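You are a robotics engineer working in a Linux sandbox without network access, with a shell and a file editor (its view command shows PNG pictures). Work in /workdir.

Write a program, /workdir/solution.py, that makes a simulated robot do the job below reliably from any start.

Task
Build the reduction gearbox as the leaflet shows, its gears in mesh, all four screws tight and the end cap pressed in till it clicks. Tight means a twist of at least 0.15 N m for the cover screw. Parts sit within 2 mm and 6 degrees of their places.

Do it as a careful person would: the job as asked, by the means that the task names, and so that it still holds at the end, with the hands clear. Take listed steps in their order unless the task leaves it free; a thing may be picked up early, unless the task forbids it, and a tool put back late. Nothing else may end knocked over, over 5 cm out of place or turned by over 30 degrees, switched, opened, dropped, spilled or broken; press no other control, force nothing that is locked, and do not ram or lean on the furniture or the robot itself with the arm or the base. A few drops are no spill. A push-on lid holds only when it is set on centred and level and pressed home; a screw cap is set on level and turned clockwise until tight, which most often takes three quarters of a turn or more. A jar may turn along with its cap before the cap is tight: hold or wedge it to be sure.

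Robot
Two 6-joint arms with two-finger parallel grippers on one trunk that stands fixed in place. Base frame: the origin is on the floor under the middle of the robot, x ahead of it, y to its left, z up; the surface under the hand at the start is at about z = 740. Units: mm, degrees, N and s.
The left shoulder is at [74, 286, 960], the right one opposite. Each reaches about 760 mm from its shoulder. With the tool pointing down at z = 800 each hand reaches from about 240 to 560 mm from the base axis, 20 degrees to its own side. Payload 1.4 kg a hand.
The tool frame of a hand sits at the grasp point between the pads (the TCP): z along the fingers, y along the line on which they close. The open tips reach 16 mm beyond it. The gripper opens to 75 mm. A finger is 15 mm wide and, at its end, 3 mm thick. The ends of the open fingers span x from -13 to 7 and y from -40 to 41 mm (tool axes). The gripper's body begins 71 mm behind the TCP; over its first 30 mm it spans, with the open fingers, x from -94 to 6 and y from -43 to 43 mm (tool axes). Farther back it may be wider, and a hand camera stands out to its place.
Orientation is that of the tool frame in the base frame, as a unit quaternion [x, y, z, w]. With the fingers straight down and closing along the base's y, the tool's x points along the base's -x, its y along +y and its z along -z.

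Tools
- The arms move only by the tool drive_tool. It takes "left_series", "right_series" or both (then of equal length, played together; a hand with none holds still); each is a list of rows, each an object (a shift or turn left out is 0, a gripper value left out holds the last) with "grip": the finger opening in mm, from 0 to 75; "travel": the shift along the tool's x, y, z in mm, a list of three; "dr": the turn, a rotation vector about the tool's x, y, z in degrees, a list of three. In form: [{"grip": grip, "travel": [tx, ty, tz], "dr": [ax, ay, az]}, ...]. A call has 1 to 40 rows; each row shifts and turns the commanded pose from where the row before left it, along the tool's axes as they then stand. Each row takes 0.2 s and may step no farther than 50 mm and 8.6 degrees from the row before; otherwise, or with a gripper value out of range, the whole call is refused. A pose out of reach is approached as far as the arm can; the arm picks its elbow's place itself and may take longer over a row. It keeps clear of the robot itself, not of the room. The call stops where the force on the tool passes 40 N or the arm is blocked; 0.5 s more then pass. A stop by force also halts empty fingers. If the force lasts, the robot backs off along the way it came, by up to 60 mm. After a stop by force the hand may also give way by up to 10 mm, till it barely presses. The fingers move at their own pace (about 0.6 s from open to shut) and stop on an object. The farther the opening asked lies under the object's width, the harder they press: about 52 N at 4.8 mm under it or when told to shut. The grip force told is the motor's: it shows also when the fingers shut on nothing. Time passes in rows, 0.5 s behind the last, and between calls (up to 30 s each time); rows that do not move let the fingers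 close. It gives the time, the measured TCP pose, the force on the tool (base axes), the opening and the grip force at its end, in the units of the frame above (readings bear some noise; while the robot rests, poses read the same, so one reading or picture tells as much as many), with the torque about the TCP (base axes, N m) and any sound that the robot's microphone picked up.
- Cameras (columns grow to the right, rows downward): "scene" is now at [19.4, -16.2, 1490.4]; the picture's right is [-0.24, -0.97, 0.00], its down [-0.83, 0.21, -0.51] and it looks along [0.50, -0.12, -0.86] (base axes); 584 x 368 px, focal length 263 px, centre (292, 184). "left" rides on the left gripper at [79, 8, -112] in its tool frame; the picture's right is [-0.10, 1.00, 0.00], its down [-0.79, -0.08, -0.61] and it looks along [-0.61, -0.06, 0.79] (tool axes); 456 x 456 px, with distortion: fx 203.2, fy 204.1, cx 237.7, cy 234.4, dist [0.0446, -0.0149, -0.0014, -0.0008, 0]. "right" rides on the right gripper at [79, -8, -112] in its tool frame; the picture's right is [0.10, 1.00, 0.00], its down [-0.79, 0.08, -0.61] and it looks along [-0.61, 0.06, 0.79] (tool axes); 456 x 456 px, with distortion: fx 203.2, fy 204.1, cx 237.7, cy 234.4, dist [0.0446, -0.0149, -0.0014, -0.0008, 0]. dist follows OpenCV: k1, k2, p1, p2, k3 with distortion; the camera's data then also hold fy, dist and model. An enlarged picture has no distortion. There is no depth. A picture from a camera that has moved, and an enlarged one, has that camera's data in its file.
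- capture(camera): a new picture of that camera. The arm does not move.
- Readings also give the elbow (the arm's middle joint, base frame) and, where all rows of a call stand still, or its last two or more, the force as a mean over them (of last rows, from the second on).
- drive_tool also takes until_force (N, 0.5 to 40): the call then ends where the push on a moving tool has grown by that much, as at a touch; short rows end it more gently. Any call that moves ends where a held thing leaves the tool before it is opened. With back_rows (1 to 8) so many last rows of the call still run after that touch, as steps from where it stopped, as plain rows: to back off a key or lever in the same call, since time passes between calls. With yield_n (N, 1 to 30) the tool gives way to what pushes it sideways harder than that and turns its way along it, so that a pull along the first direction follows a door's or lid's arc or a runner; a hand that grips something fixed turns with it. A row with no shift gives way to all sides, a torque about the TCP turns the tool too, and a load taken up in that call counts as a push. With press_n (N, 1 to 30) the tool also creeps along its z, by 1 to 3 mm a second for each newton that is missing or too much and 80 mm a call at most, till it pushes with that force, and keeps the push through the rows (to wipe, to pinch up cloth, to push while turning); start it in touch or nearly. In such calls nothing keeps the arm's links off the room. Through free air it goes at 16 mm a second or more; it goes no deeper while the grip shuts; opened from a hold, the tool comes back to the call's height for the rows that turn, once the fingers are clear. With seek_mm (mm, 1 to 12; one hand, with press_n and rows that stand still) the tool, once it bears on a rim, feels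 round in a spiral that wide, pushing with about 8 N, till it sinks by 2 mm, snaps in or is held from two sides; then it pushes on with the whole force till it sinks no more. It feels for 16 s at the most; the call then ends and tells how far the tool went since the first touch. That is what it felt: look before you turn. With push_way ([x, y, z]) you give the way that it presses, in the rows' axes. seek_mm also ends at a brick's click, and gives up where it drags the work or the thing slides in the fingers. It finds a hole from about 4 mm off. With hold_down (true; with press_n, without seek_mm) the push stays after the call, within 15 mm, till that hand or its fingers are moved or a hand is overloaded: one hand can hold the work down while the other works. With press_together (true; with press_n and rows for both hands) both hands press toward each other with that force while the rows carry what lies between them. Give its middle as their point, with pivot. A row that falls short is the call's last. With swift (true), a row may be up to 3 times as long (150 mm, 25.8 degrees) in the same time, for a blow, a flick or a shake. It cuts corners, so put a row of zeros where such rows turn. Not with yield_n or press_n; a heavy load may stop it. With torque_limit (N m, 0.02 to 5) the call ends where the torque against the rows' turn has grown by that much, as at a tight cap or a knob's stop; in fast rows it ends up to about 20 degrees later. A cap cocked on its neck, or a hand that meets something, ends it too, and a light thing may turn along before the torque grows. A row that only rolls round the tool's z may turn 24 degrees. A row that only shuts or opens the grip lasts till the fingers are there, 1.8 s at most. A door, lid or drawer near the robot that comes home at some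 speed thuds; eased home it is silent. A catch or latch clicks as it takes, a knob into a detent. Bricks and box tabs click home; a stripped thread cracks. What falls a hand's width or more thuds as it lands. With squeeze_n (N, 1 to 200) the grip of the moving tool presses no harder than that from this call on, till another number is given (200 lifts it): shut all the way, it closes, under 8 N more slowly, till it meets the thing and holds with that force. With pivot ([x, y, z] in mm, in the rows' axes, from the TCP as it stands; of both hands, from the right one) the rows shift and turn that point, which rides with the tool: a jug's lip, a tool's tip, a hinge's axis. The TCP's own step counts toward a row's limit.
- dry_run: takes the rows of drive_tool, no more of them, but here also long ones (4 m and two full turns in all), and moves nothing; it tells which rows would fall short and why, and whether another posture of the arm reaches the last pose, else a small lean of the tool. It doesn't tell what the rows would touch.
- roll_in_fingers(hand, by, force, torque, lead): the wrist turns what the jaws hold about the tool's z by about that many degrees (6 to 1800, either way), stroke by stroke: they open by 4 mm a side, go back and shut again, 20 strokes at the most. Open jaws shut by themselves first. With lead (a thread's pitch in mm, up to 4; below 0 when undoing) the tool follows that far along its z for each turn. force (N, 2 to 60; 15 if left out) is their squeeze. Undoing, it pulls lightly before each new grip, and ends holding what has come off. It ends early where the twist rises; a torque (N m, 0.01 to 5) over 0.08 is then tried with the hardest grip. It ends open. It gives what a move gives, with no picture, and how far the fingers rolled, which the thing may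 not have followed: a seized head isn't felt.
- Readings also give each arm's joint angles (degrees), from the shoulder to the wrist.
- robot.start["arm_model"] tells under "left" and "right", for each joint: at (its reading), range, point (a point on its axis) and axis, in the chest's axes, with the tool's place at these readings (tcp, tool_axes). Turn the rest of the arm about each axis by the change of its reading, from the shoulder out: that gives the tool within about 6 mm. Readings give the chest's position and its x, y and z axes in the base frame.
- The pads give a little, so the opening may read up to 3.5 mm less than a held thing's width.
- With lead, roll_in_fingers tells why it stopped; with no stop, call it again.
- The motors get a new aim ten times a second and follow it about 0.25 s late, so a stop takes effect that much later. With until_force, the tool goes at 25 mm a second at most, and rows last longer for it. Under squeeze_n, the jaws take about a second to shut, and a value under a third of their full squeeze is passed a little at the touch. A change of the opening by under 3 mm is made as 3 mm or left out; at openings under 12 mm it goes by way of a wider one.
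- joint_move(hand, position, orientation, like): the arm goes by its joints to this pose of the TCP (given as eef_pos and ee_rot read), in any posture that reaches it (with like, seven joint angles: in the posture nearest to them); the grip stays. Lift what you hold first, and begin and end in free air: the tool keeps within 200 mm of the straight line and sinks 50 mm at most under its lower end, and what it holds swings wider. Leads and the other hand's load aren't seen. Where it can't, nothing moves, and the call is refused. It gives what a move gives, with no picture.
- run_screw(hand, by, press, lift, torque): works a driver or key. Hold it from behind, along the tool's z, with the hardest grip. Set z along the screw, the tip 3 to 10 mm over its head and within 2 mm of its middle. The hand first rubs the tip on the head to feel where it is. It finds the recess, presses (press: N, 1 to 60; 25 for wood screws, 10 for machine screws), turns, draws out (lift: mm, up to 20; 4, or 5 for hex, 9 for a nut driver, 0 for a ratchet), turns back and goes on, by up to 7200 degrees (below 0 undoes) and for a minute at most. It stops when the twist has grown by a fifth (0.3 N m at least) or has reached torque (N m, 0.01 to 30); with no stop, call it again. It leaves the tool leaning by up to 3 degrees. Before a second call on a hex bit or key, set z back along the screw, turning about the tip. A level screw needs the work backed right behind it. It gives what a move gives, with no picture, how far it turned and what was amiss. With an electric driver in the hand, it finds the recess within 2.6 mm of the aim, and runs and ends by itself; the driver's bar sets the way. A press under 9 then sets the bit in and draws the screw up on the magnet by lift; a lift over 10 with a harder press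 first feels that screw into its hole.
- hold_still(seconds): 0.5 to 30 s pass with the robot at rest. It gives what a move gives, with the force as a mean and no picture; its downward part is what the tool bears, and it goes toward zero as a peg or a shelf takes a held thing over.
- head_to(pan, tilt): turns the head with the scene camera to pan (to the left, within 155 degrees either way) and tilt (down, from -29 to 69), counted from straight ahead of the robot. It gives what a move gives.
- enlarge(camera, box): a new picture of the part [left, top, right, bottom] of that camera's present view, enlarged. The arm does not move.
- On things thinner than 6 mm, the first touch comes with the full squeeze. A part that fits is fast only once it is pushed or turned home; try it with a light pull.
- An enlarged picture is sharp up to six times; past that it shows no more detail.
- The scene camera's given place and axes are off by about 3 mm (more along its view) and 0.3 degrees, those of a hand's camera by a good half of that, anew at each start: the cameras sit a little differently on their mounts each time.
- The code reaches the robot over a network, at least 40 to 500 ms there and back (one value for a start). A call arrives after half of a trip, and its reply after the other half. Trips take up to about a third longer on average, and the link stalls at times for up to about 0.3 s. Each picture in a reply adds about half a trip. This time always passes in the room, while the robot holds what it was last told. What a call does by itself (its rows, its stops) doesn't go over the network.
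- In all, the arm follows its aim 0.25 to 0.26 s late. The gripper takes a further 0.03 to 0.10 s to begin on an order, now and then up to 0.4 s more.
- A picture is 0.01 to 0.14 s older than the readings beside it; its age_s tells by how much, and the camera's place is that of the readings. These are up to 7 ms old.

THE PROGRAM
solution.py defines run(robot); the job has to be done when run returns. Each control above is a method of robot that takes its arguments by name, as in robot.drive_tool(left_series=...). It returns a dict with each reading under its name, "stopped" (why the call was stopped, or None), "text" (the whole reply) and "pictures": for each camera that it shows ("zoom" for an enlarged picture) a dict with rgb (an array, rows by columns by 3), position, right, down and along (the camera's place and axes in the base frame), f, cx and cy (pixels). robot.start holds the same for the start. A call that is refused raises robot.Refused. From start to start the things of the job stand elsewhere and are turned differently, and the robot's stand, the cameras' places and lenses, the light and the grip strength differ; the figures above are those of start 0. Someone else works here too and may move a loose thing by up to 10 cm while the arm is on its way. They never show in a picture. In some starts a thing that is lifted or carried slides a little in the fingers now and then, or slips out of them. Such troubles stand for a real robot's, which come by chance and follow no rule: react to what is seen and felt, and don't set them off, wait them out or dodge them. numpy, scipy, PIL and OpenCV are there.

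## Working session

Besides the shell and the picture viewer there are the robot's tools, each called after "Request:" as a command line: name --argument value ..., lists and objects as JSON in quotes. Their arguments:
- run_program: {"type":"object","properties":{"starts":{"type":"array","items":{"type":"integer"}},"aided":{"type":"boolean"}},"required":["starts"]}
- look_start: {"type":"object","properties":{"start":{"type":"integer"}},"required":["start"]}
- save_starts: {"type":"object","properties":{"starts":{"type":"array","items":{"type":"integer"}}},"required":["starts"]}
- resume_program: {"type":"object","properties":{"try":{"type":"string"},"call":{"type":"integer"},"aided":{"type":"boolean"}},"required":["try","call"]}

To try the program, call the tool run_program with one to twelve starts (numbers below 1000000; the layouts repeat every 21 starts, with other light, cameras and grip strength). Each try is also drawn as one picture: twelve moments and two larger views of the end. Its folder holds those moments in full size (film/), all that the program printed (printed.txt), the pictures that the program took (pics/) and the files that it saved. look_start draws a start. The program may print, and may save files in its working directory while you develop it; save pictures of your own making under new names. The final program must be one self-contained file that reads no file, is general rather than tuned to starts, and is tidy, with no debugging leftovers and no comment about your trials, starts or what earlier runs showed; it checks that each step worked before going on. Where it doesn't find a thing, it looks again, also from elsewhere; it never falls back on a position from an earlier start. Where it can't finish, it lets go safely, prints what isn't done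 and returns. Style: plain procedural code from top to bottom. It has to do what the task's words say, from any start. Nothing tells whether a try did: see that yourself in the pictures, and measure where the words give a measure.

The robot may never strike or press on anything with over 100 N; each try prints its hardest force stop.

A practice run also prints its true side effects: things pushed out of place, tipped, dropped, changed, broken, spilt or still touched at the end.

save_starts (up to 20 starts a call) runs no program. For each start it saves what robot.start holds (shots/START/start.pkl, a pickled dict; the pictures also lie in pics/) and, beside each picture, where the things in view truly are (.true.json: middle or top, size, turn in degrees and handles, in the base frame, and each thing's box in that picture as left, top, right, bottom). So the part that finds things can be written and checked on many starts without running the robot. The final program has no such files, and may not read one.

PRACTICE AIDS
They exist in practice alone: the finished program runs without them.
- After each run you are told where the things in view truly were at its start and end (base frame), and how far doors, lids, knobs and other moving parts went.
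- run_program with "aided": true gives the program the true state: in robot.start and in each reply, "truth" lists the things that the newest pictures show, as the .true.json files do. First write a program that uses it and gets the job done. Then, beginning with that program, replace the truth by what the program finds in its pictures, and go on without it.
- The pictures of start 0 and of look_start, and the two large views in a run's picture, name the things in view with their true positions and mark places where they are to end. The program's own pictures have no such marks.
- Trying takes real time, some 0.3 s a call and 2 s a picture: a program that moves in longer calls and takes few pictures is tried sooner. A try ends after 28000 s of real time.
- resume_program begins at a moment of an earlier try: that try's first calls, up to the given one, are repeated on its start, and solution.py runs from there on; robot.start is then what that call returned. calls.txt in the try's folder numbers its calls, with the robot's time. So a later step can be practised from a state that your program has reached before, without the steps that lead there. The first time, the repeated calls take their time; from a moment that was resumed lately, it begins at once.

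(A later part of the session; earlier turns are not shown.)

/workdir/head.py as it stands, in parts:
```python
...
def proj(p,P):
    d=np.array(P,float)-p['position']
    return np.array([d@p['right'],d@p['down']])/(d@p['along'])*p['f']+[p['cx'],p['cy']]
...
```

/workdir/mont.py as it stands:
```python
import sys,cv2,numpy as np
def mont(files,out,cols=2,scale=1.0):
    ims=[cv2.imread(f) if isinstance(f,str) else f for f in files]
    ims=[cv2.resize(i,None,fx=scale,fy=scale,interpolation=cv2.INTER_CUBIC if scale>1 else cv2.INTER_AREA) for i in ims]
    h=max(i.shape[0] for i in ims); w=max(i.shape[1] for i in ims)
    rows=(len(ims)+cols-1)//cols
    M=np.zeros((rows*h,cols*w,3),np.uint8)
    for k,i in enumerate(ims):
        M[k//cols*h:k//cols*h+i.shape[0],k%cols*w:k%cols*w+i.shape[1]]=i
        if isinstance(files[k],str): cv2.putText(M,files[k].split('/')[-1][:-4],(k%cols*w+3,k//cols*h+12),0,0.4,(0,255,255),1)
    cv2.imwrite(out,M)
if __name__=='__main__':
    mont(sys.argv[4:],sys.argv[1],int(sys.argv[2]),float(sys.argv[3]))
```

View /workdir/v/a.png

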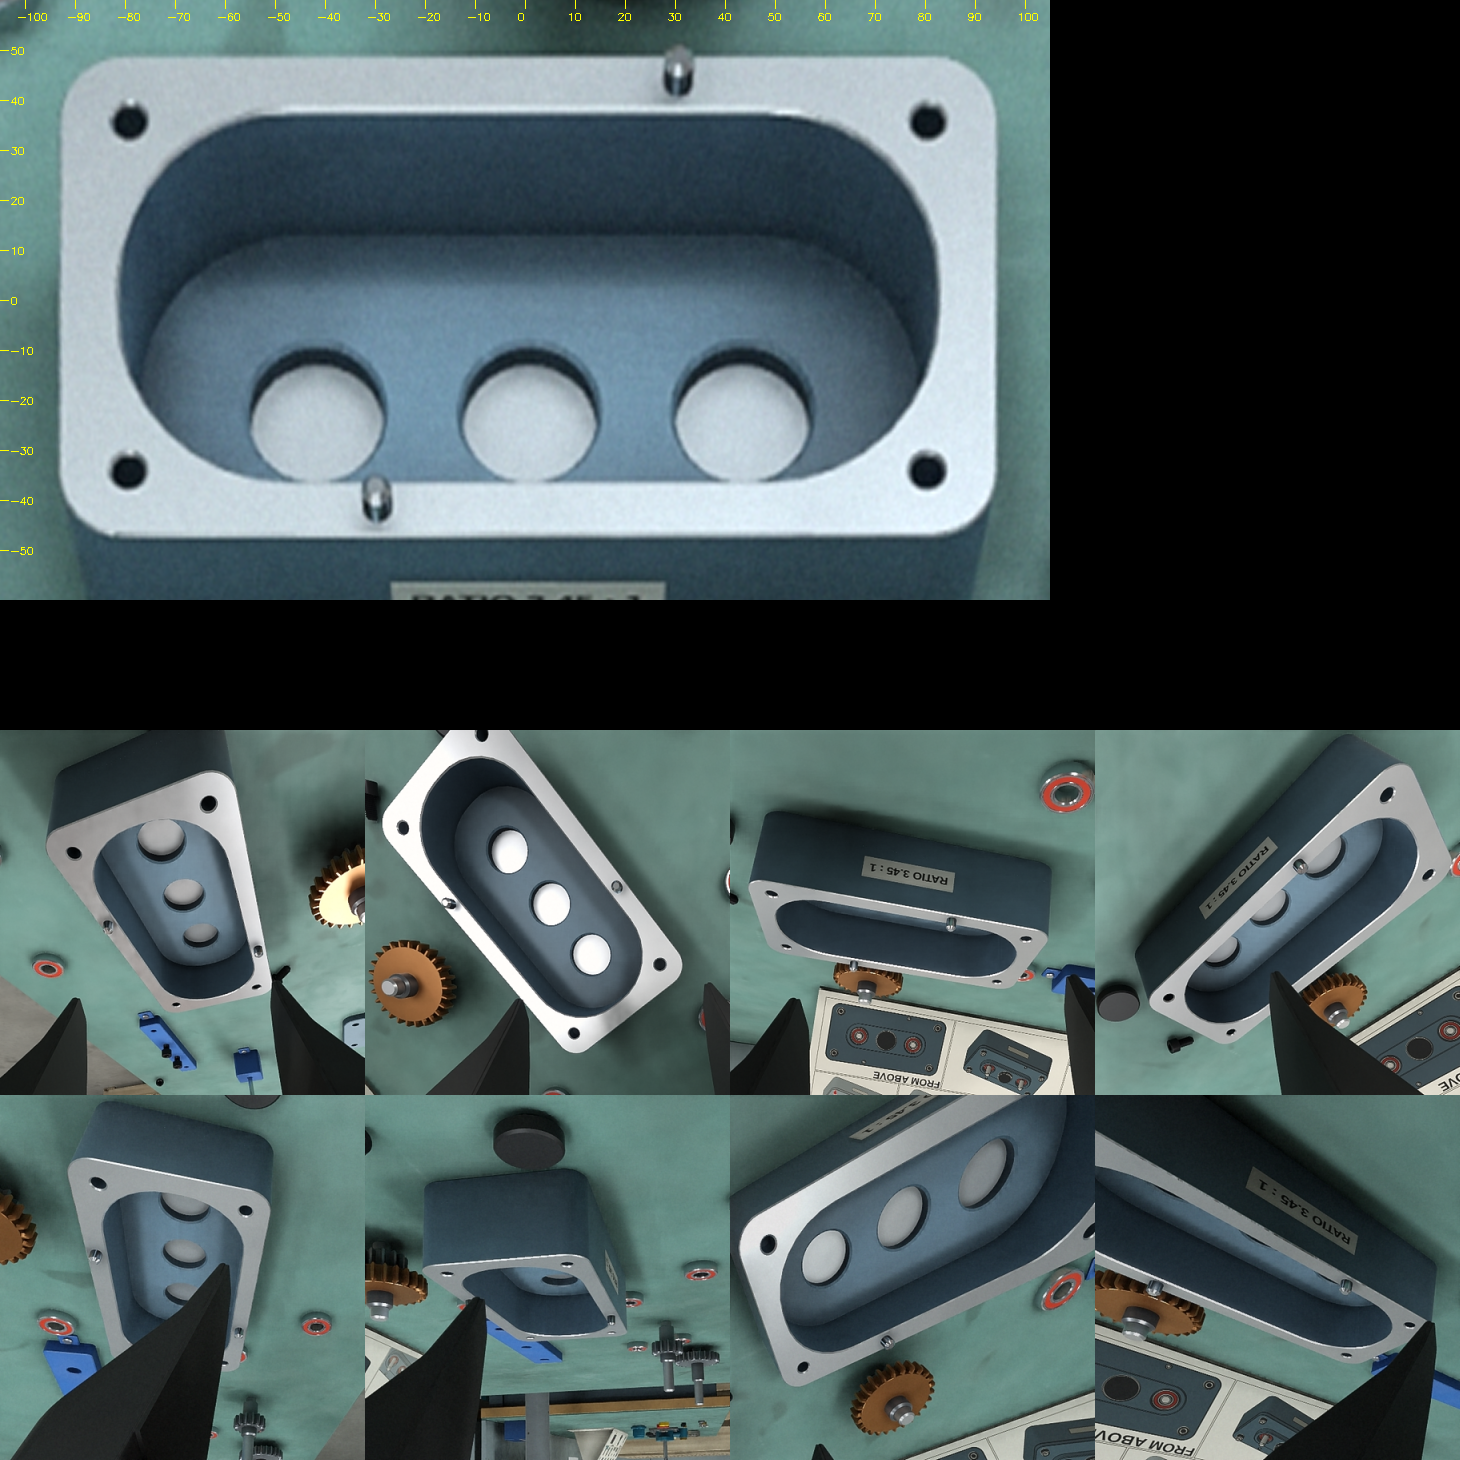

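```bash
cd /workdir; cat > vis0.py <<'E'
import numpy as np, cv2
from scipy.spatial.transform import Rotation as Rot
X,Y,Z=np.eye(3)
def rot(axis,deg): return Rot.from_rotvec(np.radians(deg)*np.asarray(axis,float)/np.linalg.norm(axis)).as_matrix()
def frame(p=(0,0,0),R=np.eye(3)):
    T=np.eye(4);T[:3,:3]=R;T[:3,3]=p;return T
inv=np.linalg.inv
def apply(T,P): return np.asarray(P,float)@T[:3,:3].T+T[:3,3]
def twist(v): return frame(v[:3],Rot.from_rotvec(np.radians(v[3:])).as_matrix())
def untwist(T): return np.r_[T[:3,3],np.degrees(Rot.from_matrix(T[:3,:3]).as_rotvec())]
def camframe(p):
    R=Rot.from_matrix(np.column_stack([p['right'],p['down'],p['along']])).as_matrix()
    return frame(p['position'],R)
def pix(p,C): return C[...,:2]/C[...,2:]*p['f']+[p['cx']-.5,p['cy']-.5]
def outline(cx,cy,hx,hy,r,z,step=2.0):
    P=[];N=[]
    for k,(sx,sy) in enumerate(((1,1),(-1,1),(-1,-1),(1,-1))):
        n=max(4,int(r*1.57/step)); a=(k+(np.arange(n)+.5)/n)*np.pi/2
        u=np.c_[np.cos(a),np.sin(a)]; c=np.array([sx*(hx-r),sy*(hy-r)])
        P.append(c+r*u);N.append(u)
        e=np.array([np.cos((k+1)*np.pi/2),np.sin((k+1)*np.pi/2)]).round(); L=2*((hx if k%2==0 else hy)-r); n=int(L/step)
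        if n:
            P.append(c+r*e+np.outer((np.arange(n)+.5)/n*L,[-e[1],e[0]]));N.append(np.tile(e,(n,1)))
    P=np.vstack(P)+[cx,cy];N=np.vstack(N)
    return np.c_[P,np.full(len(P),z)],np.c_[-N[:,1],N[:,0],np.zeros(len(N))]
def sdbox(P,b):
    cx,cy,hx,hy,r,z0,z1=b
    qx=np.abs(P[...,0]-cx)-hx+r;qy=np.abs(P[...,1]-cy)-hy+r
    d=np.hypot(np.maximum(qx,0),np.maximum(qy,0))+np.minimum(np.maximum(qx,qy),0)-r
    return np.maximum(d,np.maximum(z0-P[...,2],P[...,2]-z1))
def sd(m,P):
    d=np.min([sdbox(P,b) for b in m['solids']],0)
    for b in m.get('cuts',()): d=np.maximum(d,-sdbox(P,b))
    return d
def edges(m,eye):
    P=[];T=[];S=[];G=[]
    for g,e in enumerate(m['edges']):
        p,t=outline(*e[:6],step=m.get('step',2)); P.append(p);T.append(t);S.append(np.full(len(p),e[6]));G.append(np.full(len(p),g))
    for g,(cx,cy,r,z0,z1) in enumerate(m.get('rods',())):
        v=eye[:2]-[cx,cy]; d=np.linalg.norm(v)
        if d<1.2*r: continue
        for s in (1,-1):
            a=np.arctan2(v[1],v[0])+s*np.arccos(r/d); z=np.arange(z0+.7,z1-.5,m.get('step',2))
            P.append(np.c_[np.full(len(z),cx+r*np.cos(a)),np.full(len(z),cy+r*np.sin(a)),z]);T.append(np.tile([0,0,s],(len(z),1)));S.append(np.zeros(len(z)));G.append(np.full(len(z),100+g))
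    P,T,S,G=np.vstack(P),np.vstack(T),np.concatenate(S),np.concatenate(G)
    u=eye-P;u/=np.linalg.norm(u,axis=1)[:,None]
    ts=np.r_[0.8,1.6,2.6,np.arange(4,100,3.)]
    k=sd(m,P[:,None]+ts[:,None]*u[:,None]).min(1)>-0.05
    return P[k],T[k],S[k],G[k]
def project(pic,T,P,Tn):
    C=apply(T,P);uv=pix(pic,C);t=pix(pic,apply(T,P+.1*Tn))-uv;t/=np.linalg.norm(t,axis=1)[:,None]+1e-12
    return C,uv,np.c_[-t[:,1],t[:,0]]
def sample(im,uv): 
    s=uv.shape[:-1]; u=uv.reshape(s[0],-1,2).astype('f4')
    return cv2.remap(im,u[...,0],u[...,1],cv2.INTER_LINEAR,borderMode=cv2.BORDER_REPLICATE).reshape(s+im.shape[2:])
def seek(im,uv,n,S,w):
    d=np.arange(-w-1.5,w+1.6,.5); t=np.c_[-n[:,1],n[:,0]]
    prof=sum(sample(im,uv[:,None]+d[None,:,None]*n[:,None]+k*t[:,None]) for k in (-1,0,1))/3
    g=(prof[:,2:]-prof[:,:-2]);d=d[1:-1]
    mag=np.linalg.norm(g,axis=2); mag[(g.sum(2)*S[:,None])>0]=0
    pk=(mag[:,1:-1]>=mag[:,:-2])&(mag[:,1:-1]>mag[:,2:])
    sc=pk*np.sqrt(mag[:,1:-1])*np.exp(-.5*(d[1:-1]/(.7*w))**2)
    i=sc.argmax(1)+1;r=np.arange(len(i));a,b,c=mag[r,i-1],mag[r,i],mag[r,i+1]
    off=d[i]+.25*(a-c)/np.minimum(a-2*b+c,-1e-6)
    return off,b*(sc.max(1)>0)
def coarse(pic,m,T,reach,rolls=(0,),scales=(1,)):
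    P,Tn,S,G=edges(m,inv(T)[:3,3]);C,uv,n=project(pic,T,P,Tn)
    k=max(1,len(P)//200);uv,n,S=uv[::k],n[::k],S[::k]
    im=cv2.GaussianBlur(pic['rgb'].astype('f4'),(0,0),2.0)
    gx=cv2.Sobel(im,-1,1,0)/8;gy=cv2.Sobel(im,-1,0,1)/8
    H,W=im.shape[:2];st=2;R=int(reach//st);pad=2*R*st+2
    gx,gy=[np.pad(g,((pad,pad),(pad,pad),(0,0))) for g in (gx,gy)]
    c=uv.mean(0);best=(-1,)
    for roll in rolls:
      for s in scales:
        Q=rot(Z,roll)[:2,:2];u=np.round((uv-c)@Q.T*s+c).astype(int);nn=n@Q.T;acc=np.zeros((2*R+1,2*R+1),'f4')
        for (x,y),(a,b),sg in zip(u,nn,S):
            if -R*st<x<W+R*st and -R*st<y<H+R*st:
                sl=np.s_[y+pad-R*st:y+pad+R*st+1:st,x+pad-R*st:x+pad+R*st+1:st]
                g=gx[sl]*a+gy[sl]*b;e=np.abs(g).sum(2) if sg==0 else -sg*g.sum(2)
                acc+=np.clip(e-.5*np.abs(gx[sl]*b-gy[sl]*a).sum(2),0,20)
        j=np.unravel_index(acc.argmax(),acc.shape)
        if acc[j]>best[0]: best=(acc[j],roll,s,(np.array(j[::-1])-R)*st)
    _,roll,s,sh=best
    ray=lambda u:(lambda v:v/np.linalg.norm(v))(np.r_[(u-[pic['cx'],pic['cy']])/pic['f'],1])
    a,b=ray(c),ray(c+sh);Q=Rot.align_vectors([b],[a])[0].as_matrix()@rot(a,roll)
    T=frame(R=Q)@T;T[:3,3]/=s
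    return T
def jac(pic,T,P,C,n):
    g=np.c_[n,-(n*C[:,:2]).sum(1)/C[:,2]]*(pic['f']/C[:,2:]);g=g@T[:3,:3]
    return np.c_[g,np.cross(P,g)*np.pi/180]
def fit(pic,m,T,widths=(10,6,4,2.5,2.5),sig=(20,20,20,10,10,10),full=False):
    im=cv2.GaussianBlur(pic['rgb'].astype('f4'),(0,0),.7);H,W=im.shape[:2];T0=T;Pr=np.diag(1/np.square(sig))
    for w in widths:
        P,Tn,S,G=edges(m,inv(T)[:3,3]);C,uv,n=project(pic,T,P,Tn)
        k=(uv>3).all(1)&(uv[:,0]<W-4)&(uv[:,1]<H-4);P,Tn,S,G,uv,n=P[k],Tn[k],S[k],G[k],uv[k],n[k]
        off,mag=seek(im,uv,n,S,w);tgt=uv+off[:,None]*n;wt=np.clip(mag/25,0,1)*(mag>4)
        for it in range(4):
            C=apply(T,P);e=((tgt-pix(pic,C))*n).sum(1);J=jac(pic,T,P,C,n)
            ww=wt/(1+(e/(w*.25))**2)**2
            A=J.T@(J*ww[:,None])+Pr;T=T@twist(np.linalg.solve(A,J.T@(ww*e)+Pr@untwist(inv(T)@T0)))
    good=(np.abs(e)<1)&(wt>0)
    if full: return T,good.mean(),dict(P=P,Tn=Tn,G=G,tgt=tgt,n=n,w=ww,e=e)
    return T,good.mean()
def draw(pic,m,T,k=2):
    im=cv2.resize(pic['rgb'][:,:,::-1],None,fx=k,fy=k,interpolation=cv2.INTER_CUBIC)
    P=edges(m,inv(T)[:3,3])[0]
    for u in (pix(pic,apply(T,P))+.5)*k-.5: cv2.circle(im,tuple((u*16).astype(int)),10,(0,255,255),-1,cv2.LINE_AA,4)
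    return im
def ring(x,y,r,z,s=0): return (x,y,r,r,r,z,s)
def cyl(x,y,r,z0,z1): return (x,y,r,r,r,z0,z1)
E
cat > t1.py <<'E'
from vis0 import *
import pickle
from mont import mont
def housing(p):
    return dict(solids=[(0,0,94,48,12,0,50)],cuts=[(0,0,p['ix'],p['iy'],p['ir'],p['fz'],60)]+[cyl(x*p['px'],0,p['pr'],p['pz'],60) for x in(-1,0,1)],
      edges=[(0,0,94,p['oy'],p['or'],50,1),(0,0,p['ix'],p['iy'],p['ir'],50,-1),(0,0,94,p['oy'],p['or'],p['bz'],0)]+[ring(a*p['hx'],b*p['hy'],p['hr'],50,-1) for a in(1,-1) for b in(1,-1)]+[ring(x*p['px'],0,p['pr'],p['pz'],1) for x in(-1,0,1)])
p=dict(ix=82.5,iy=37,ir=34,fz=10,px=44,pr=14.3,pz=5,oy=48,hx=80,hy=35,hr=3.4,bz=0);p['or']=12
if __name__=='__main__':
  m=housing(p);m['edges']=m['edges'][:2]+m['edges'][3:7]
  for s in (23,44,24):
    d=pickle.load(open('runs/008_start%d/views.pkl'%s,'rb'))
    t=[t for t in d['truth'] if 'housing' in t['name']][0]
    W=frame([*t['centre'][:2],740],rot(Z,t['yaw']));ims=[]
    T=inv(camframe(d['scene']))@W;T=coarse(d['scene'],m,T,20);T,q=fit(d['scene'],m,T);print(s,untwist(camframe(d['scene'])@T).round(2),q)
    for v in d['views']:
        pic=v['pic'];T0=inv(camframe(pic))@W
        T=coarse(pic,m,T0,80,(-4,0,4));T,q=fit(pic,m,T,(16,12,8,6,4,2.5,2.5));v['T']=T;v['qual']=q
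        tool=frame(v['pos'],Rot.from_quat(v['quat']).as_matrix());true=W@inv(T)@inv(camframe(pic))@tool
        if s==23:print(v['hand'][0],'%.2f'%q,(true[:3,3]-tool[:3,3]).round(1),untwist(inv(tool)@true)[3:].round(1),v['q'])
        ims.append(draw(pic,m,T,1))
    d['W']=W;pickle.dump(d,open('fits%d.pkl'%s,'wb'))
E
time python3 t1.py
```

```text
23 [ 5.0210e+02  2.9400e+00  7.3617e+02 -8.0000e-02 -4.5000e-01 -9.0170e+01] 0.9704797047970479
l 0.84 [-0.9  0.6  0.2] [ 0.9  0.9 -1. ] [22.2, 55.1, 0.0, 42.7, 76.8, 62.8, -81.2]
l 0.82 [-0.5  2.2 -1.7] [-0.2  1.5 -0.3] [51.2, 26.3, 0.0, 89.6, 53.3, 103.0, -8.8]
l 0.74 [ 1.4  1.8 -0.8] [-0.7  1.5 -0.6] [37.4, 52.8, 0.0, 42.8, 76.4, 101.0, 18.7]
l 0.91 [ 1.5  2.3 -0.8] [-0.7 -0.1 -0.1] [58.8, 41.7, 0.0, 64.8, 82.5, 125.3, 106.4]
l 0.81 [ 0.2  2.9 -2.8] [-0.9  0.5  0.3] [56.1, 31.8, 0.0, 83.8, 47.8, 120.3, 69.5]
l 0.85 [-0.3  2.3 -0.4] [ 0.9  1.  -1. ] [23.4, 45.1, 0.0, 61.1, 57.5, 70.5, -76.8]
l 0.64 [-0.9  1.3  1.6] [ 0.5  0.6 -1.2] [3.1, 42.6, 0.0, 64.4, 67.4, 60.6, -63.5]
l 0.82 [ 0.3  0.8 -2.7] [-0.4  1.6 -0.5] [36.9, 49.2, 0.0, 56.2, 52.9, 89.5, 2.4]
l 0.67 [-1.8  1.7 -1.1] [ 0.8 -0.9 -0.4] [13.9, 59.3, 0.0, 46.8, 77.8, 66.0, 67.1]
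l 0.83 [ 0.1  3.1 -2.6] [-0.4  1.3 -0.1] [50.8, 10.6, 0.0, 115.0, 25.1, 98.2, 9.4]
l 0.77 [-0.6  2.3  0.7] [ 0.6  0.9 -1.2] [9.1, 40.3, 0.0, 69.4, 55.4, 62.8, -47.4]
l 0.77 [-0.1  2.7 -2.4] [-0.9  0.8 -0.2] [44.8, 25.4, 0.0, 91.4, 41.5, 94.5, 48.5]
l 0.69 [ 0.2  2.6 -1. ] [-0.9 -0.1 -0.8] [29.0, 11.7, 0.0, 115.0, 39.9, 84.4, 78.9]
l 0.66 [-0.2  4.4 -0.6] [-0.7  0.5 -0.2] [36.3, 9.4, 0.0, 117.7, 39.9, 92.6, 82.9]
l 0.73 [-1.8  1.8 -1.4] [ 0.1  1.2 -0.5] [23.7, 25.5, 0.0, 104.7, 7.6, 80.4, -25.6]
l 0.54 [-2.7  1.2 -4.2] [-0.6  0.4 -0.6] [31.7, 37.3, 0.0, 68.7, 72.5, 67.5, -49.4]
l 0.84 [ 0.8  3.  -2.5] [-1.   0.4  0.3] [57.2, 7.9, 0.0, 113.5, 35.1, 120.3, 67.0]
l 0.87 [-1.1  0.9 -0.5] [-0.3  0.9 -0.7] [12.2, 2.1, 0.0, 126.3, 15.3, 83.1, 3.1]
l 0.83 [-0.8  1.9 -1. ] [-0.1  1.3 -0.5] [37.4, 20.1, 0.0, 98.5, 38.4, 84.9, -13.6]
l 0.86 [-0.2  1.2 -1.3] [-0.4  0.8 -0.5] [18.8, 8.1, 0.0, 120.9, 23.0, 87.2, 16.0]
l 0.81 [-0.8  0.9  0.1] [ 1.   0.8 -1.3] [16.7, 35.2, 0.0, 85.0, 40.1, 55.5, -67.4]
l 0.82 [ 0.2  1.1 -1.8] [-0.9  1.1 -0.7] [37.4, 47.6, 0.0, 56.6, 63.2, 86.1, 24.7]
l 0.79 [-1.9 -0.   0.4] [-0.2  0.9 -0.7] [6.4, -0.4, 0.0, 134.1, 8.4, 73.9, -10.1]
l 0.66 [-2.   1.2  0.2] [-0.2  0.9 -0.7] [24.5, 46.0, 0.0, 55.5, 67.5, 81.6, -20.3]
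l 0.85 [ 0.4  1.9 -2.7] [-0.4  1.4 -0.2] [50.6, 41.4, 0.0, 66.4, 59.5, 103.8, 6.8]
l 0.73 [-0.2  2.  -2.5] [-0.5  1.5 -0.5] [38.0, 53.4, 0.0, 50.8, 55.6, 93.7, -19.4]
l 0.77 [-2.3  2.   1.1] [ 0.5  0.7 -1.2] [7.4, 17.3, 0.0, 101.3, 42.1, 62.3, -65.9]
l 0.92 [0.2 3.6 1. ] [-0.7  0.4  0.1] [45.0, 36.2, 0.0, 75.2, 70.4, 121.6, 103.8]
l 0.81 [-1.3  1.7 -1.1] [-0.2  1.3 -0.5] [36.2, 17.5, 0.0, 102.0, 36.2, 79.0, -15.0]
l 0.74 [-3.6  1.5 -1.3] [ 0.1  1.4 -0.8] [31.2, 10.9, 0.0, 121.6, 20.1, 63.8, -54.8]
r 0.81 [-0.4 -0.   3. ] [ 0.9 -0.4 -2.6] [17.7, 14.6, 0.0, 104.1, 40.8, 73.9, -20.6]
r 0.81 [-0.2  3.5  2. ] [ 1.   0.2 -2.4] [34.7, 52.6, 0.0, 50.6, 63.8, 91.5, -54.7]
r 0.77 [1.6 1.  0.7] [ 1.2  0.9 -2.6] [21.6, 36.9, 0.0, 73.8, 72.3, 70.3, -77.2]
r 0.84 [-1.2 -0.4  3.5] [ 0.8  0.8 -2.7] [19.2, 6.2, 0.0, 117.7, 46.0, 50.1, -57.5]
r 0.96 [-0.2  4.2  0.6] [ 1.2  0.7 -2.6] [34.2, 48.6, 0.0, 52.4, 68.4, 69.5, -51.4]
r 0.84 [-1.4  1.6  3.5] [-0.6 -1.1 -2. ] [45.1, -5.4, 0.0, 128.0, 38.0, 108.5, 65.7]
r 0.84 [ 0.6 -1.3  1.7] [ 1.  -0.3 -2.6] [4.1, 30.3, 0.0, 81.1, 47.6, 70.9, -32.5]
r 0.84 [-2.   5.4  0.7] [-1.5 -0.4 -2. ] [45.9, 44.6, 0.0, 61.8, 78.0, 106.0, 113.6]
r 0.87 [-0.7 -0.9  2.6] [ 1.1 -0.1 -2.8] [17.2, 12.9, 0.0, 122.2, 14.0, 60.2, -34.7]
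r 0.95 [-0.2  0.5  0.9] [ 1.   0.8 -2.9] [22.0, 37.0, 0.0, 76.2, 46.7, 51.9, -69.1]
r 0.86 [ 0.2 -2.   0.8] [ 0.7  0.9 -3. ] [-3.1, 23.5, 0.0, 104.0, 51.8, 45.2, -76.6]
r 0.84 [-1.5  0.9  3. ] [ 0.7 -0.7 -2.4] [29.9, 22.5, 0.0, 108.6, 13.2, 88.2, -10.8]
r 0.88 [-1.   3.1  3. ] [ 0.5 -0.8 -2.4] [27.5, 31.8, 0.0, 84.9, 40.6, 98.3, 0.9]
r 0.80 [-3.7  3.9  1.7] [-0.1 -1.  -2. ] [58.6, 24.8, 0.0, 99.1, 27.8, 126.4, 50.7]
r 0.86 [-0.8 -1.9  3.9] [ 1.2 -0.1 -2.6] [10.6, -3.1, 0.0, 135.8, 14.0, 68.7, -44.9]
r 0.83 [-1.1  0.8  3.1] [ 0.7 -0.5 -2.6] [22.9, 23.0, 0.0, 104.4, 11.5, 72.9, -22.2]
r 0.72 [0.9 4.2 3.3] [ 0.7  0.6 -2.2] [37.8, 46.2, 0.0, 56.4, 75.0, 90.3, -48.4]
r 0.77 [ 0.3 -0.1  0.7] [ 1.1 -0.1 -3. ] [23.3, 16.1, 0.0, 114.1, 28.3, 57.3, -37.2]
r 0.79 [0.7 1.8 7.1] [ 2.1  0.3 -1.6] [16.4, 40.9, 0.0, 72.8, 52.5, 88.0, 48.6]
r 0.86 [-0.7  1.4  1.8] [ 0.9 -1.  -2.5] [27.0, 17.6, 0.0, 106.9, 32.8, 82.7, 4.1]
r 0.75 [ 1.7  1.4 -0.1] [ 1.3  0.8 -2.8] [27.3, 43.3, 0.0, 69.1, 72.9, 64.8, -74.6]
r 0.95 [-0.7  0.5  2.8] [ 0.2 -1.1 -2.2] [17.1, 23.8, 0.0, 97.8, 40.1, 87.2, 39.9]
r 0.74 [-1.4  3.   0.8] [-0.7 -0.7 -2.2] [34.4, 56.2, 0.0, 47.2, 58.4, 103.4, 73.4]
r 0.87 [-0.2  0.3  1.4] [ 0.6  1.1 -2.9] [15.5, 20.2, 0.0, 104.4, 42.5, 49.6, -82.1]
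r 0.87 [ 0.1 -0.5  2.5] [ 0.7 -1.  -2.4] [17.4, 20.8, 0.0, 96.8, 42.1, 81.9, 4.7]
r 0.90 [-2.5  2.6  4.2] [ 0.6 -0.  -2.2] [42.8, 28.7, 0.0, 91.6, 26.1, 84.7, -8.8]
r 0.77 [-2.8  1.5  3.4] [ 0.6 -0.5 -2.4] [48.9, 21.5, 0.0, 103.0, 27.9, 84.6, 2.6]
r 0.95 [-0.4  2.4  2.9] [ 0.9 -0.3 -2.1] [38.9, 34.6, 0.0, 78.1, 52.8, 98.9, -30.9]
r 0.90 [0.7 3.7 1.2] [ 0.6  0.6 -2.5] [37.2, 50.3, 0.0, 56.3, 66.6, 71.4, -59.3]
r 0.72 [-0.4 -0.   3.1] [ 1.3  0.4 -2.6] [18.0, 26.9, 0.0, 93.6, 33.4, 74.5, -55.6]
44 [ 5.0170e+02  4.2900e+00  7.3688e+02  2.3000e-01 -1.6000e-01 -9.0090e+01] 0.8653136531365314
24 [ 4.6612e+02 -7.1010e+01  7.3944e+02  1.0000e-02  1.2000e-01 -9.4410e+01] 0.9354243542435424
real	1m6.928s
user	1m6.474s
sys	0m0.532s
```

```bash
cd /workdir; cat > shape.py <<'E'
from vis0 import *
def refine(make,p,free,views,iters=3,w=2.5,verbose=True,sig=(20,20,20,10,10,10)):
    "views: list of [pic,T]; shape refinement with the poses marginalised"
    for it in range(iters):
        m=make(p);A=np.eye(len(free))*1e-2;b=np.zeros(len(free));qs=[]
        for v in views:
            pic=v[0];T,q,f=fit(pic,m,v[1],(w*1.6,w,w),sig,full=True);v[1]=T;qs.append(q)
            C=apply(T,f['P']);J=jac(pic,T,f['P'],C,f['n']);K=np.zeros((len(C),len(free)))
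            for k,name in enumerate(free):
                p2=dict(p);p2[name]+=.05;m2=make(p2)
                for g in np.unique(f['G']):
                    i=f['G']==g;P=f['P'][i];Tn=f['Tn'][i]
                    if g<100:
                        e,e2=m['edges'][g],m2['edges'][g]
                        if e==e2: continue
                        N=np.c_[Tn[:,1],-Tn[:,0],0*Tn[:,0]]
                        dn=-(sdbox(P,tuple(e2[:5])+(-1e3,1e3))-sdbox(P,tuple(e[:5])+(-1e3,1e3)))
                        dP=N*dn[:,None]+[0,0,e2[5]-e[5]]
                    else:
                        e,e2=m['rods'][g-100],m2['rods'][g-100]
                        dP=(P-[e[0],e[1],0])*[1,1,0]/e[2]*(e2[2]-e[2])+[e2[0]-e[0],e2[1]-e[1],0]
                    K[i,k]=(J[i,:3]*dP).sum(1)/.05
            Wt=f['w'][:,None];H=inv(J.T@(J*Wt)+np.diag(1/np.square(sig)));JK=J.T@(K*Wt)
            A+=K.T@(K*Wt)-JK.T@H@JK;b+=K.T@(f['w']*f['e'])-JK.T@H@(J.T@(f['w']*f['e']))
        d=np.linalg.solve(A,b)
        for k,name in enumerate(free): p[name]=round(p[name]+d[k],3)
        if verbose: print('q %.2f'%np.mean(qs),{k:round(float(p[k]),2) for k in free})
    return p
E
cat > t2.py <<'E'
from t1 import *
from shape import refine
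views=[]
for s in (23,44,24):
    d=pickle.load(open('fits%d.pkl'%s,'rb'))
    views+=[[v['pic'],v['T']] for v in d['views'] if v['qual']>.8]
print(len(views))
refine(housing,p,['ix','iy','ir','px','pr','pz','oy','hx','hy','hr','bz','or'],views,4,4)
m=housing(p);m['edges']+=[ring(x*p['px'],0,15.5,10,0) for x in(-1,0,1)]+[ring(30,42.5,2.5,50),ring(30,42.5,2,57),(0,0,p['ix'],p['iy'],p['ir'],10,0)];m['cuts']+=[cyl(x*44,0,15.5,9,60) for x in (-1,0,1)]
views.sort(key=lambda v:np.linalg.norm(v[1][:3,3]))
mont([draw(v[0],m,v[1],2) for v in views[0:8:4]],'v/a.png',2,1)
E
python3 t2.py
```

```text
89
q 0.80 {'ix': 82.3, 'iy': 36.99, 'ir': 34.12, 'px': 44.04, 'pr': 14.32, 'pz': 5.42, 'oy': 47.93, 'hx': 80.06, 'hy': 34.97, 'hr': 3.34, 'bz': 0.58, 'or': 12.65}
q 0.83 {'ix': 82.18, 'iy': 37.0, 'ir': 34.19, 'px': 44.26, 'pr': 14.27, 'pz': 6.17, 'oy': 47.92, 'hx': 80.08, 'hy': 34.98, 'hr': 3.31, 'bz': 0.86, 'or': 12.95}
q 0.84 {'ix': 82.1, 'iy': 37.02, 'ir': 34.23, 'px': 44.69, 'pr': 14.16, 'pz': 7.16, 'oy': 47.94, 'hx': 80.09, 'hy': 35.0, 'hr': 3.3, 'bz': 0.98, 'or': 13.09}
q 0.88 {'ix': 82.06, 'iy': 37.04, 'ir': 34.28, 'px': 44.95, 'pr': 14.14, 'pz': 7.51, 'oy': 47.95, 'hx': 80.08, 'hy': 35.01, 'hr': 3.29, 'bz': 1.05, 'or': 13.15}
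```

View /workdir/v/a.png

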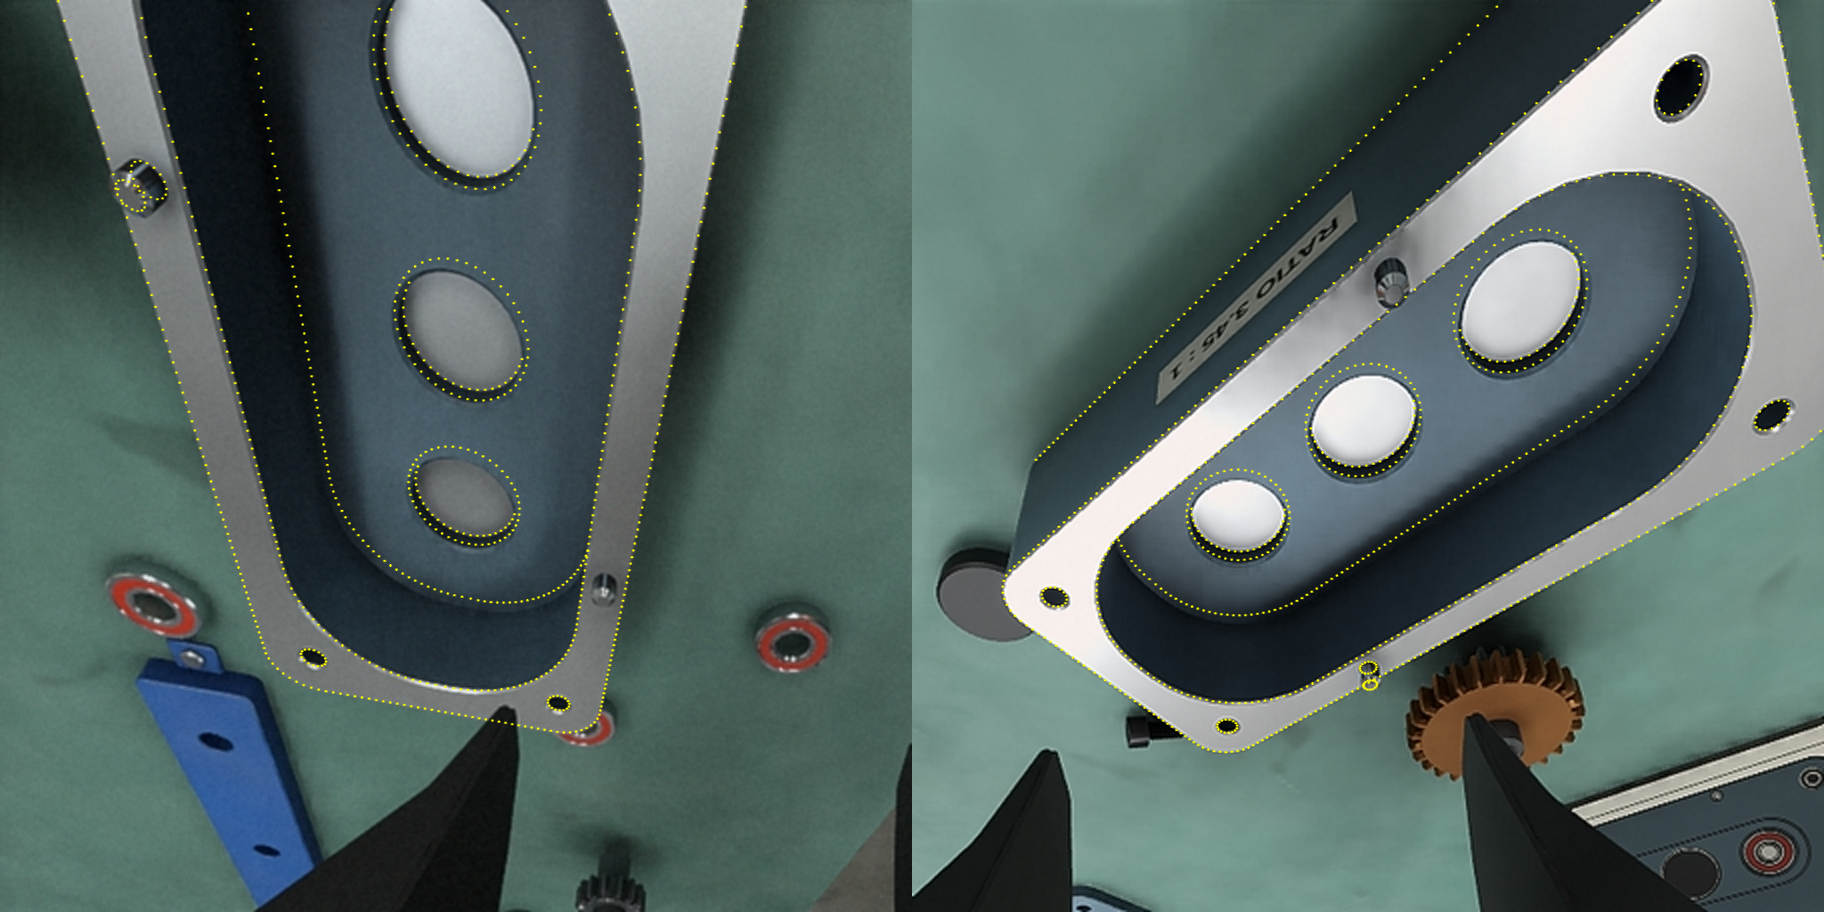

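```bash
cd /workdir; cat > t2.py <<'E'
from t1 import *
from shape import refine
def housing(p):
    xs=[x*p['px'] for x in(-1,0,1)]
    return dict(solids=[(0,0,94,48,12,0,p['top'])],cuts=[(0,0,p['ix'],p['iy'],p['ir'],p['rz'],60)]+[cyl(x,0,p['pr'],p['pz'],60) for x in xs],
      edges=[(0,0,94,p['oy'],p['or'],50,1),(0,0,p['ix'],p['iy'],p['ir'],50,-1)]+[ring(a*p['hx'],b*p['hy'],p['hr'],50,-1) for a in(1,-1) for b in(1,-1)]+[ring(x,0,p['pr'],p['pz'],1) for x in xs]+[ring(x,0,p['pr'],p['rz'],0) for x in xs])
p.update({'ix': 82, 'iy': 37, 'ir': 34.3, 'px': 45, 'pr': 14.4, 'pz': 4,'rz':8, 'oy': 48, 'hx': 80, 'hy': 35, 'hr': 3.3, 'or': 13.1,'top':50})
views=[]
for s in (23,44,24):
    d=pickle.load(open('fits%d.pkl'%s,'rb'))
    views+=[[v['pic'],v['T']] for v in d['views'] if v['qual']>.8]
refine(housing,p,['ix','iy','ir','px','pr','pz','rz','oy','hx','hy','hr','or'],views,7,2.5)
m=housing(p)
views.sort(key=lambda v:np.linalg.norm(v[1][:3,3]))
mont([draw(v[0],m,v[1],3)[250:1000,450:1368] for v in views[0:8:4]],'v/a.png',2,1)
E
python3 t2.py
cat > t3.py <<'E'
from vis0 import *
import pickle
from scipy.optimize import least_squares
SIDE={'left':1,'right':-1}
def chain(h,q):
    s=SIDE[h];ax=[];pt=[]
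    p=np.array([60,300*s,960.]);ax.append(-s*Z);pt.append(p)
    R=rot(Z,-s*q[0]); p=p+R@[20,0,0];ax.append(R@Y);pt.append(p)
    R=R@rot(Y,q[1]); p=p+R@[0,0,264];ax.append(R@Y);pt.append(p)
    R=R@rot(Y,q[2]); p=p+R@[-60,0,245];ax.append(R@Y);pt.append(p)
    R=R@rot(Y,q[3]); p=p+R@[0,0,73.9];ax.append(-s*R@X);pt.append(p)
    R=R@rot(X,-s*(q[4]-90));ax.append(-s*R@Z);pt.append(p)
    R=R@rot(Z,-s*q[5])
    return frame(p+R@[44.2,0,166.3],R),np.array(ax),np.array(pt)
def torques(h,q):
    T,ax,pt=chain(h,q)
    ms=[(1,1.47,(pt[1]+pt[2])/2),(2,.98,(pt[2]+pt[3])/2),(3,.47,(pt[3]+pt[4])/2),(5,1.1,apply(T,[-42,0,-110]))]
    return np.array([sum(ax[j]@np.cross((c-pt[j])/1000,[0,0,-9.81*m]) for k,m,c in ms if k>=j) for j in range(6)])
for s in (23,44,24):
  d=pickle.load(open('fits%d.pkl'%s,'rb'))
  V=[v for v in d['views'] if v['qual']>.72]
  for v in V:
      v['tool']=frame(v['pos'],Rot.from_quat(v['quat']).as_matrix());v['qq']=np.delete(v['q'],2);v['tau']=torques(v['hand'],v['qq']);v['cam']=inv(v['tool'])@camframe(v['pic']);v['fk']=chain(v['hand'],v['qq'])[0]
  for mode in ('off','off+sag','off+sag+play'):
    def res(x,show=False):
        W=d['W']@twist([x[0],x[1],0,0,0,x[2]]);out=[]
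        for v in V:
            a=x[3:27] if v['hand']=='left' else x[27:]
            dq=a[:6]+('sag' in mode)*a[12:18]*v['tau']+('play' in mode)*a[18:24]*np.tanh(v['tau']/.03)
            T=chain(v['hand'],v['qq']+dq)[0]@inv(v['fk'])@v['tool']
            e=untwist(inv(T)@W@inv(v['T'])@inv(twist(a[6:12])@v['cam']));out.append(e)
        if show: return np.array(out)
        pr=np.r_[[.5]*3,([2]*6+[2]*3+[.4]*3+[.3]*6+[.5]*6)*2]
        return np.r_[(np.array(out)/[.4,.4,.4,.15,.15,.15]).ravel(),x/pr]
    r=least_squares(res,np.zeros(51),loss='soft_l1');e=res(r.x,True)
    print(s,mode,'rms',e.std(0).round(2),'mad',(1.48*np.median(abs(e),0)).round(2))
    if mode!='off':
      for a in (r.x[3:27],r.x[27:]): print('   off',a[:6].round(2),'cam',a[6:12].round(2),'sag',a[12:18].round(2),'play',a[18:].round(2))
E
python3 t3.py
```

```text
q 0.80 {'ix': 82.0, 'iy': 37.01, 'ir': 34.27, 'px': 45.02, 'pr': 14.3, 'pz': 4.07, 'rz': 7.78, 'oy': 47.99, 'hx': 80.04, 'hy': 35.01, 'hr': 3.29, 'or': 13.08}
q 0.82 {'ix': 82.0, 'iy': 37.01, 'ir': 34.28, 'px': 45.03, 'pr': 14.22, 'pz': 4.13, 'rz': 7.73, 'oy': 47.99, 'hx': 80.05, 'hy': 35.02, 'hr': 3.28, 'or': 13.07}
q 0.82 {'ix': 81.99, 'iy': 37.01, 'ir': 34.29, 'px': 45.03, 'pr': 14.17, 'pz': 4.18, 'rz': 7.72, 'oy': 47.99, 'hx': 80.06, 'hy': 35.02, 'hr': 3.27, 'or': 13.07}
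q 0.83 {'ix': 81.98, 'iy': 37.01, 'ir': 34.29, 'px': 45.03, 'pr': 14.13, 'pz': 4.22, 'rz': 7.72, 'oy': 47.98, 'hx': 80.06, 'hy': 35.02, 'hr': 3.27, 'or': 13.08}
q 0.83 {'ix': 81.98, 'iy': 37.01, 'ir': 34.3, 'px': 45.03, 'pr': 14.11, 'pz': 4.25, 'rz': 7.73, 'oy': 47.98, 'hx': 80.06, 'hy': 35.02, 'hr': 3.27, 'or': 13.09}
q 0.83 {'ix': 81.98, 'iy': 37.0, 'ir': 34.3, 'px': 45.03, 'pr': 14.09, 'pz': 4.27, 'rz': 7.74, 'oy': 47.97, 'hx': 80.06, 'hy': 35.01, 'hr': 3.27, 'or': 13.09}
q 0.83 {'ix': 81.98, 'iy': 37.0, 'ir': 34.31, 'px': 45.02, 'pr': 14.08, 'pz': 4.28, 'rz': 7.75, 'oy': 47.97, 'hx': 80.06, 'hy': 35.01, 'hr': 3.27, 'or': 13.1}
23 off rms [0.77 0.78 1.22 0.37 0.28 0.18] mad [0.76 0.66 1.07 0.17 0.25 0.16]
23 off+sag rms [0.76 0.81 1.21 0.35 0.25 0.19] mad [0.66 0.61 0.96 0.18 0.21 0.16]
   off [-0.47 -0.17 -0.61  0.38  0.18  0.5 ] cam [-1.11  0.01 -1.89 -0.12  0.48 -0.02] sag [ 0.    0.03  0.21 -0.28 -0.24  0.01] play [ 0.  0. -0.  0.  0. -0.]
   off [ 0.93 -0.46  0.71 -1.26  0.83 -1.82] cam [-0.12  1.04 -2.79  0.05  0.15 -0.1 ] sag [ 0.    0.05 -0.09  0.23  0.17 -0.01] play [0. 0. 0. 0. 0. 0.]
23 off+sag+play rms [0.78 0.81 1.2  0.34 0.26 0.18] mad [0.6  0.65 0.99 0.15 0.19 0.14]
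   off [-0.47 -0.08 -0.4   0.3   0.17  0.47] cam [-1.2   0.07 -2.15 -0.13  0.48 -0.01] sag [-0.    0.02  0.17 -0.39 -0.07  0.  ] play [ 0.   -0.   -0.02  0.1  -0.05  0.23]
   off [ 0.92 -0.47  0.73 -1.23  0.82 -1.82] cam [-0.15  1.08 -2.61  0.06  0.12 -0.1 ] sag [-0.    0.05 -0.1   0.1   0.11 -0.  ] play [ 0.   -0.03  0.04  0.11  0.05 -0.29]
44 off rms [0.68 0.62 1.14 0.28 0.29 0.15] mad [0.6  0.54 1.02 0.26 0.23 0.15]
44 off+sag rms [0.69 0.62 0.99 0.25 0.26 0.16] mad [0.64 0.45 0.98 0.21 0.18 0.15]
   off [-0.36 -0.86 -0.23  0.2   0.35  0.18] cam [-0.23 -0.01 -2.55 -0.05  0.29 -0.01] sag [-0.    0.06  0.17  0.12 -0.11 -0.  ] play [-0. -0. -0.  0.  0. -0.]
   off [ 0.92 -0.71  0.91 -1.35  0.89 -1.69] cam [-2.5   2.16  1.96  0.25  0.14 -0.09] sag [ 0.    0.06 -0.1   0.27  0.05 -0.01] play [0. 0. 0. 0. 0. 0.]
44 off+sag+play rms [0.69 0.61 0.99 0.24 0.25 0.15] mad [0.54 0.44 1.01 0.21 0.19 0.15]
   off [-0.3  -0.67 -0.13  0.02  0.38  0.18] cam [-0.27  0.35 -3.07 -0.05  0.3  -0.03] sag [ 0.    0.05  0.15 -0.03 -0.05 -0.  ] play [-0.   -0.04 -0.01  0.19 -0.06 -0.19]
   off [ 0.89 -0.68  0.93 -1.36  0.88 -1.68] cam [-2.53  2.13  1.94  0.27  0.14 -0.09] sag [ 0.    0.06 -0.11  0.19  0.11 -0.  ] play [ 0.   -0.04  0.05  0.05 -0.02 -0.21]
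24 off rms [0.69 1.09 1.17 0.43 0.32 0.19] mad [0.61 0.77 1.04 0.19 0.28 0.21]
24 off+sag rms [0.66 1.07 1.11 0.43 0.31 0.18] mad [0.53 0.85 1.16 0.19 0.26 0.21]
   off [-0.34 -0.44  0.73  0.47  1.39 -3.35] cam [ 0.18 -0.03 -0.39 -0.08  0.08  0.03] sag [ 0.    0.03 -0.05  0.38 -0.08 -0.  ] play [ 0. -0. -0.  0. -0.  0.]
   off [ 0.59 -0.17 -0.18 -1.55 -1.5  -1.09] cam [-2.77  0.14 -0.92  0.21  0.19 -0.09] sag [-0.    0.03  0.02  0.34  0.05 -0.01] play [0. 0. 0. 0. 0. 0.]
24 off+sag+play rms [0.66 1.09 1.11 0.41 0.31 0.18] mad [0.55 0.81 1.17 0.17 0.29 0.21]
   off [-0.33 -0.37  0.68  0.32  1.39 -3.35] cam [ 0.12  0.03 -0.51 -0.08  0.08  0.02] sag [-0.    0.03 -0.05  0.35 -0.06 -0.  ] play [-0.   -0.02  0.04  0.14 -0.01 -0.07]
   off [ 0.57 -0.15 -0.13 -1.52 -1.51 -1.11] cam [-2.79  0.11 -0.88  0.21  0.18 -0.1 ] sag [-0.    0.03  0.01  0.22  0.03 -0.  ] play [-0.   -0.01 -0.01  0.08  0.01 -0.23]
```

View /workdir/v/a.png

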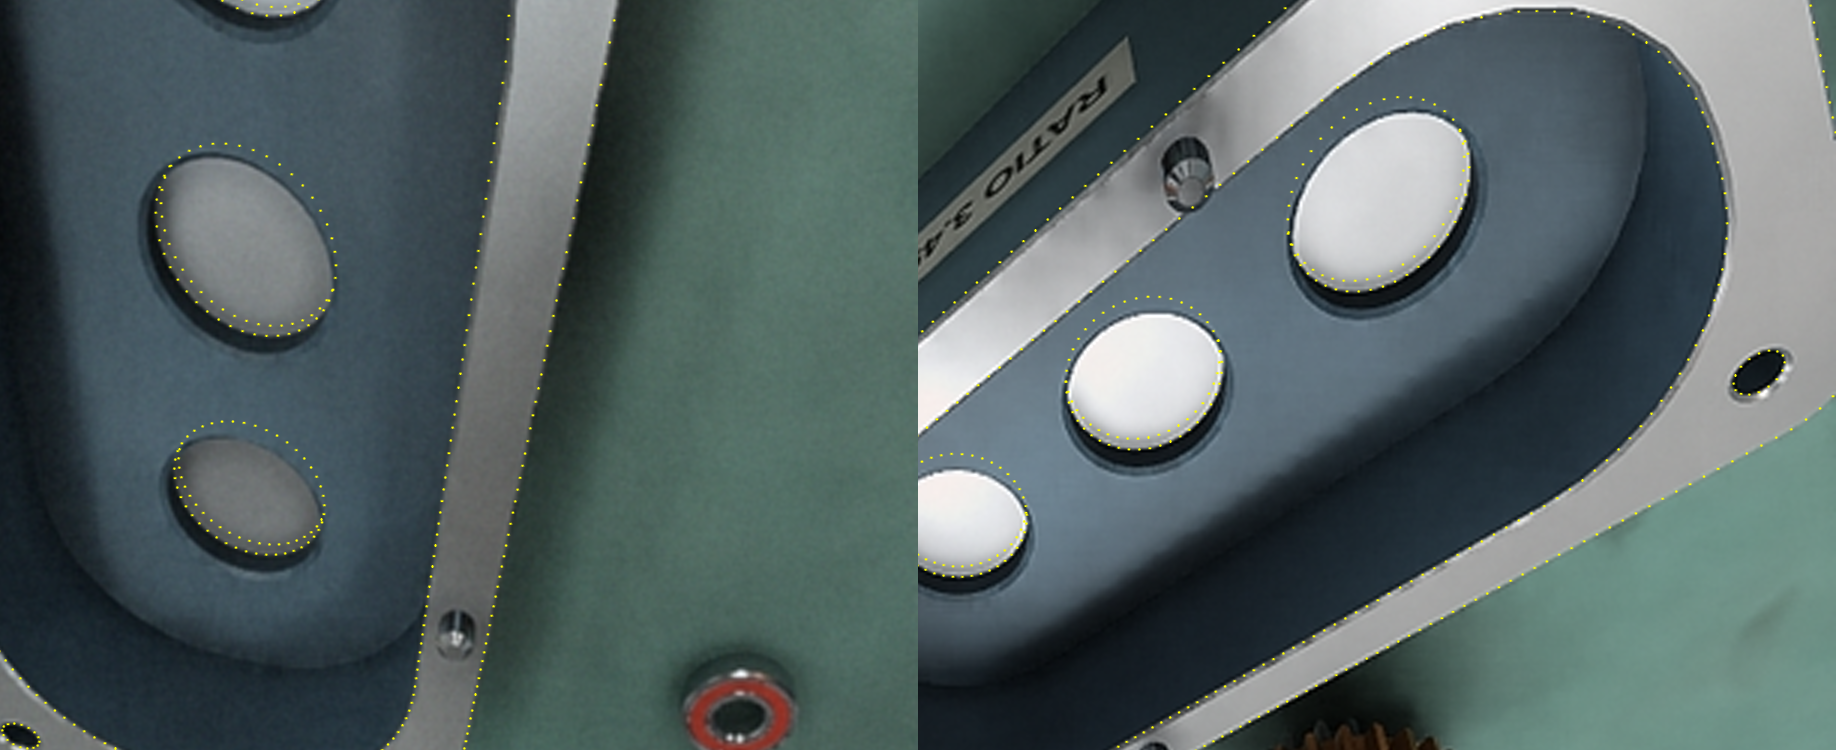

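```bash
cd /workdir; cat > t4.py <<'E'
from t1 import *
views=[]
for s in (23,44,24):
    d=pickle.load(open('fits%d.pkl'%s,'rb'))
    views+=[[v['pic'],v['T']] for v in d['views'] if v['qual']>.8]
views.sort(key=lambda v:np.linalg.norm(v[1][:3,3]))
p.update(ix=82,ir=34.3,hr=3.3);p['or']=13.1
m=housing(p);m['edges']=m['edges'][:2]+m['edges'][3:7]
out=[]
for pic,T in views[4:40:6]:
    T,q=fit(pic,m,T)
    eye=inv(T)[:3,3];u=(eye-[0,0,5])[:2];u/=np.linalg.norm(u);w=np.array([-u[1],u[0]])
    g=np.arange(-22,22,.1);P=np.zeros((440,440,3));P[...,:2]=g[::-1,None,None]*u-g[None,:,None]*w;P[...,2]=5
    im=sample(pic['rgb'],pix(pic,apply(T,P)))[:,:,::-1].copy()
    for k in range(-20,21,5): cv2.line(im,(215,220-k*10),(225,220-k*10),(0,255,255));cv2.line(im,(220-k*10,215),(220-k*10,225),(0,255,255))
    cv2.putText(im,'tan %.2f'%(np.linalg.norm(eye[:2])/(eye[2]-5)),(5,20),0,.6,(0,255,255))
    out.append(im)
mont(out,'v/a.png',3,1)
E
python3 t4.py
```

```text
(no output)
```

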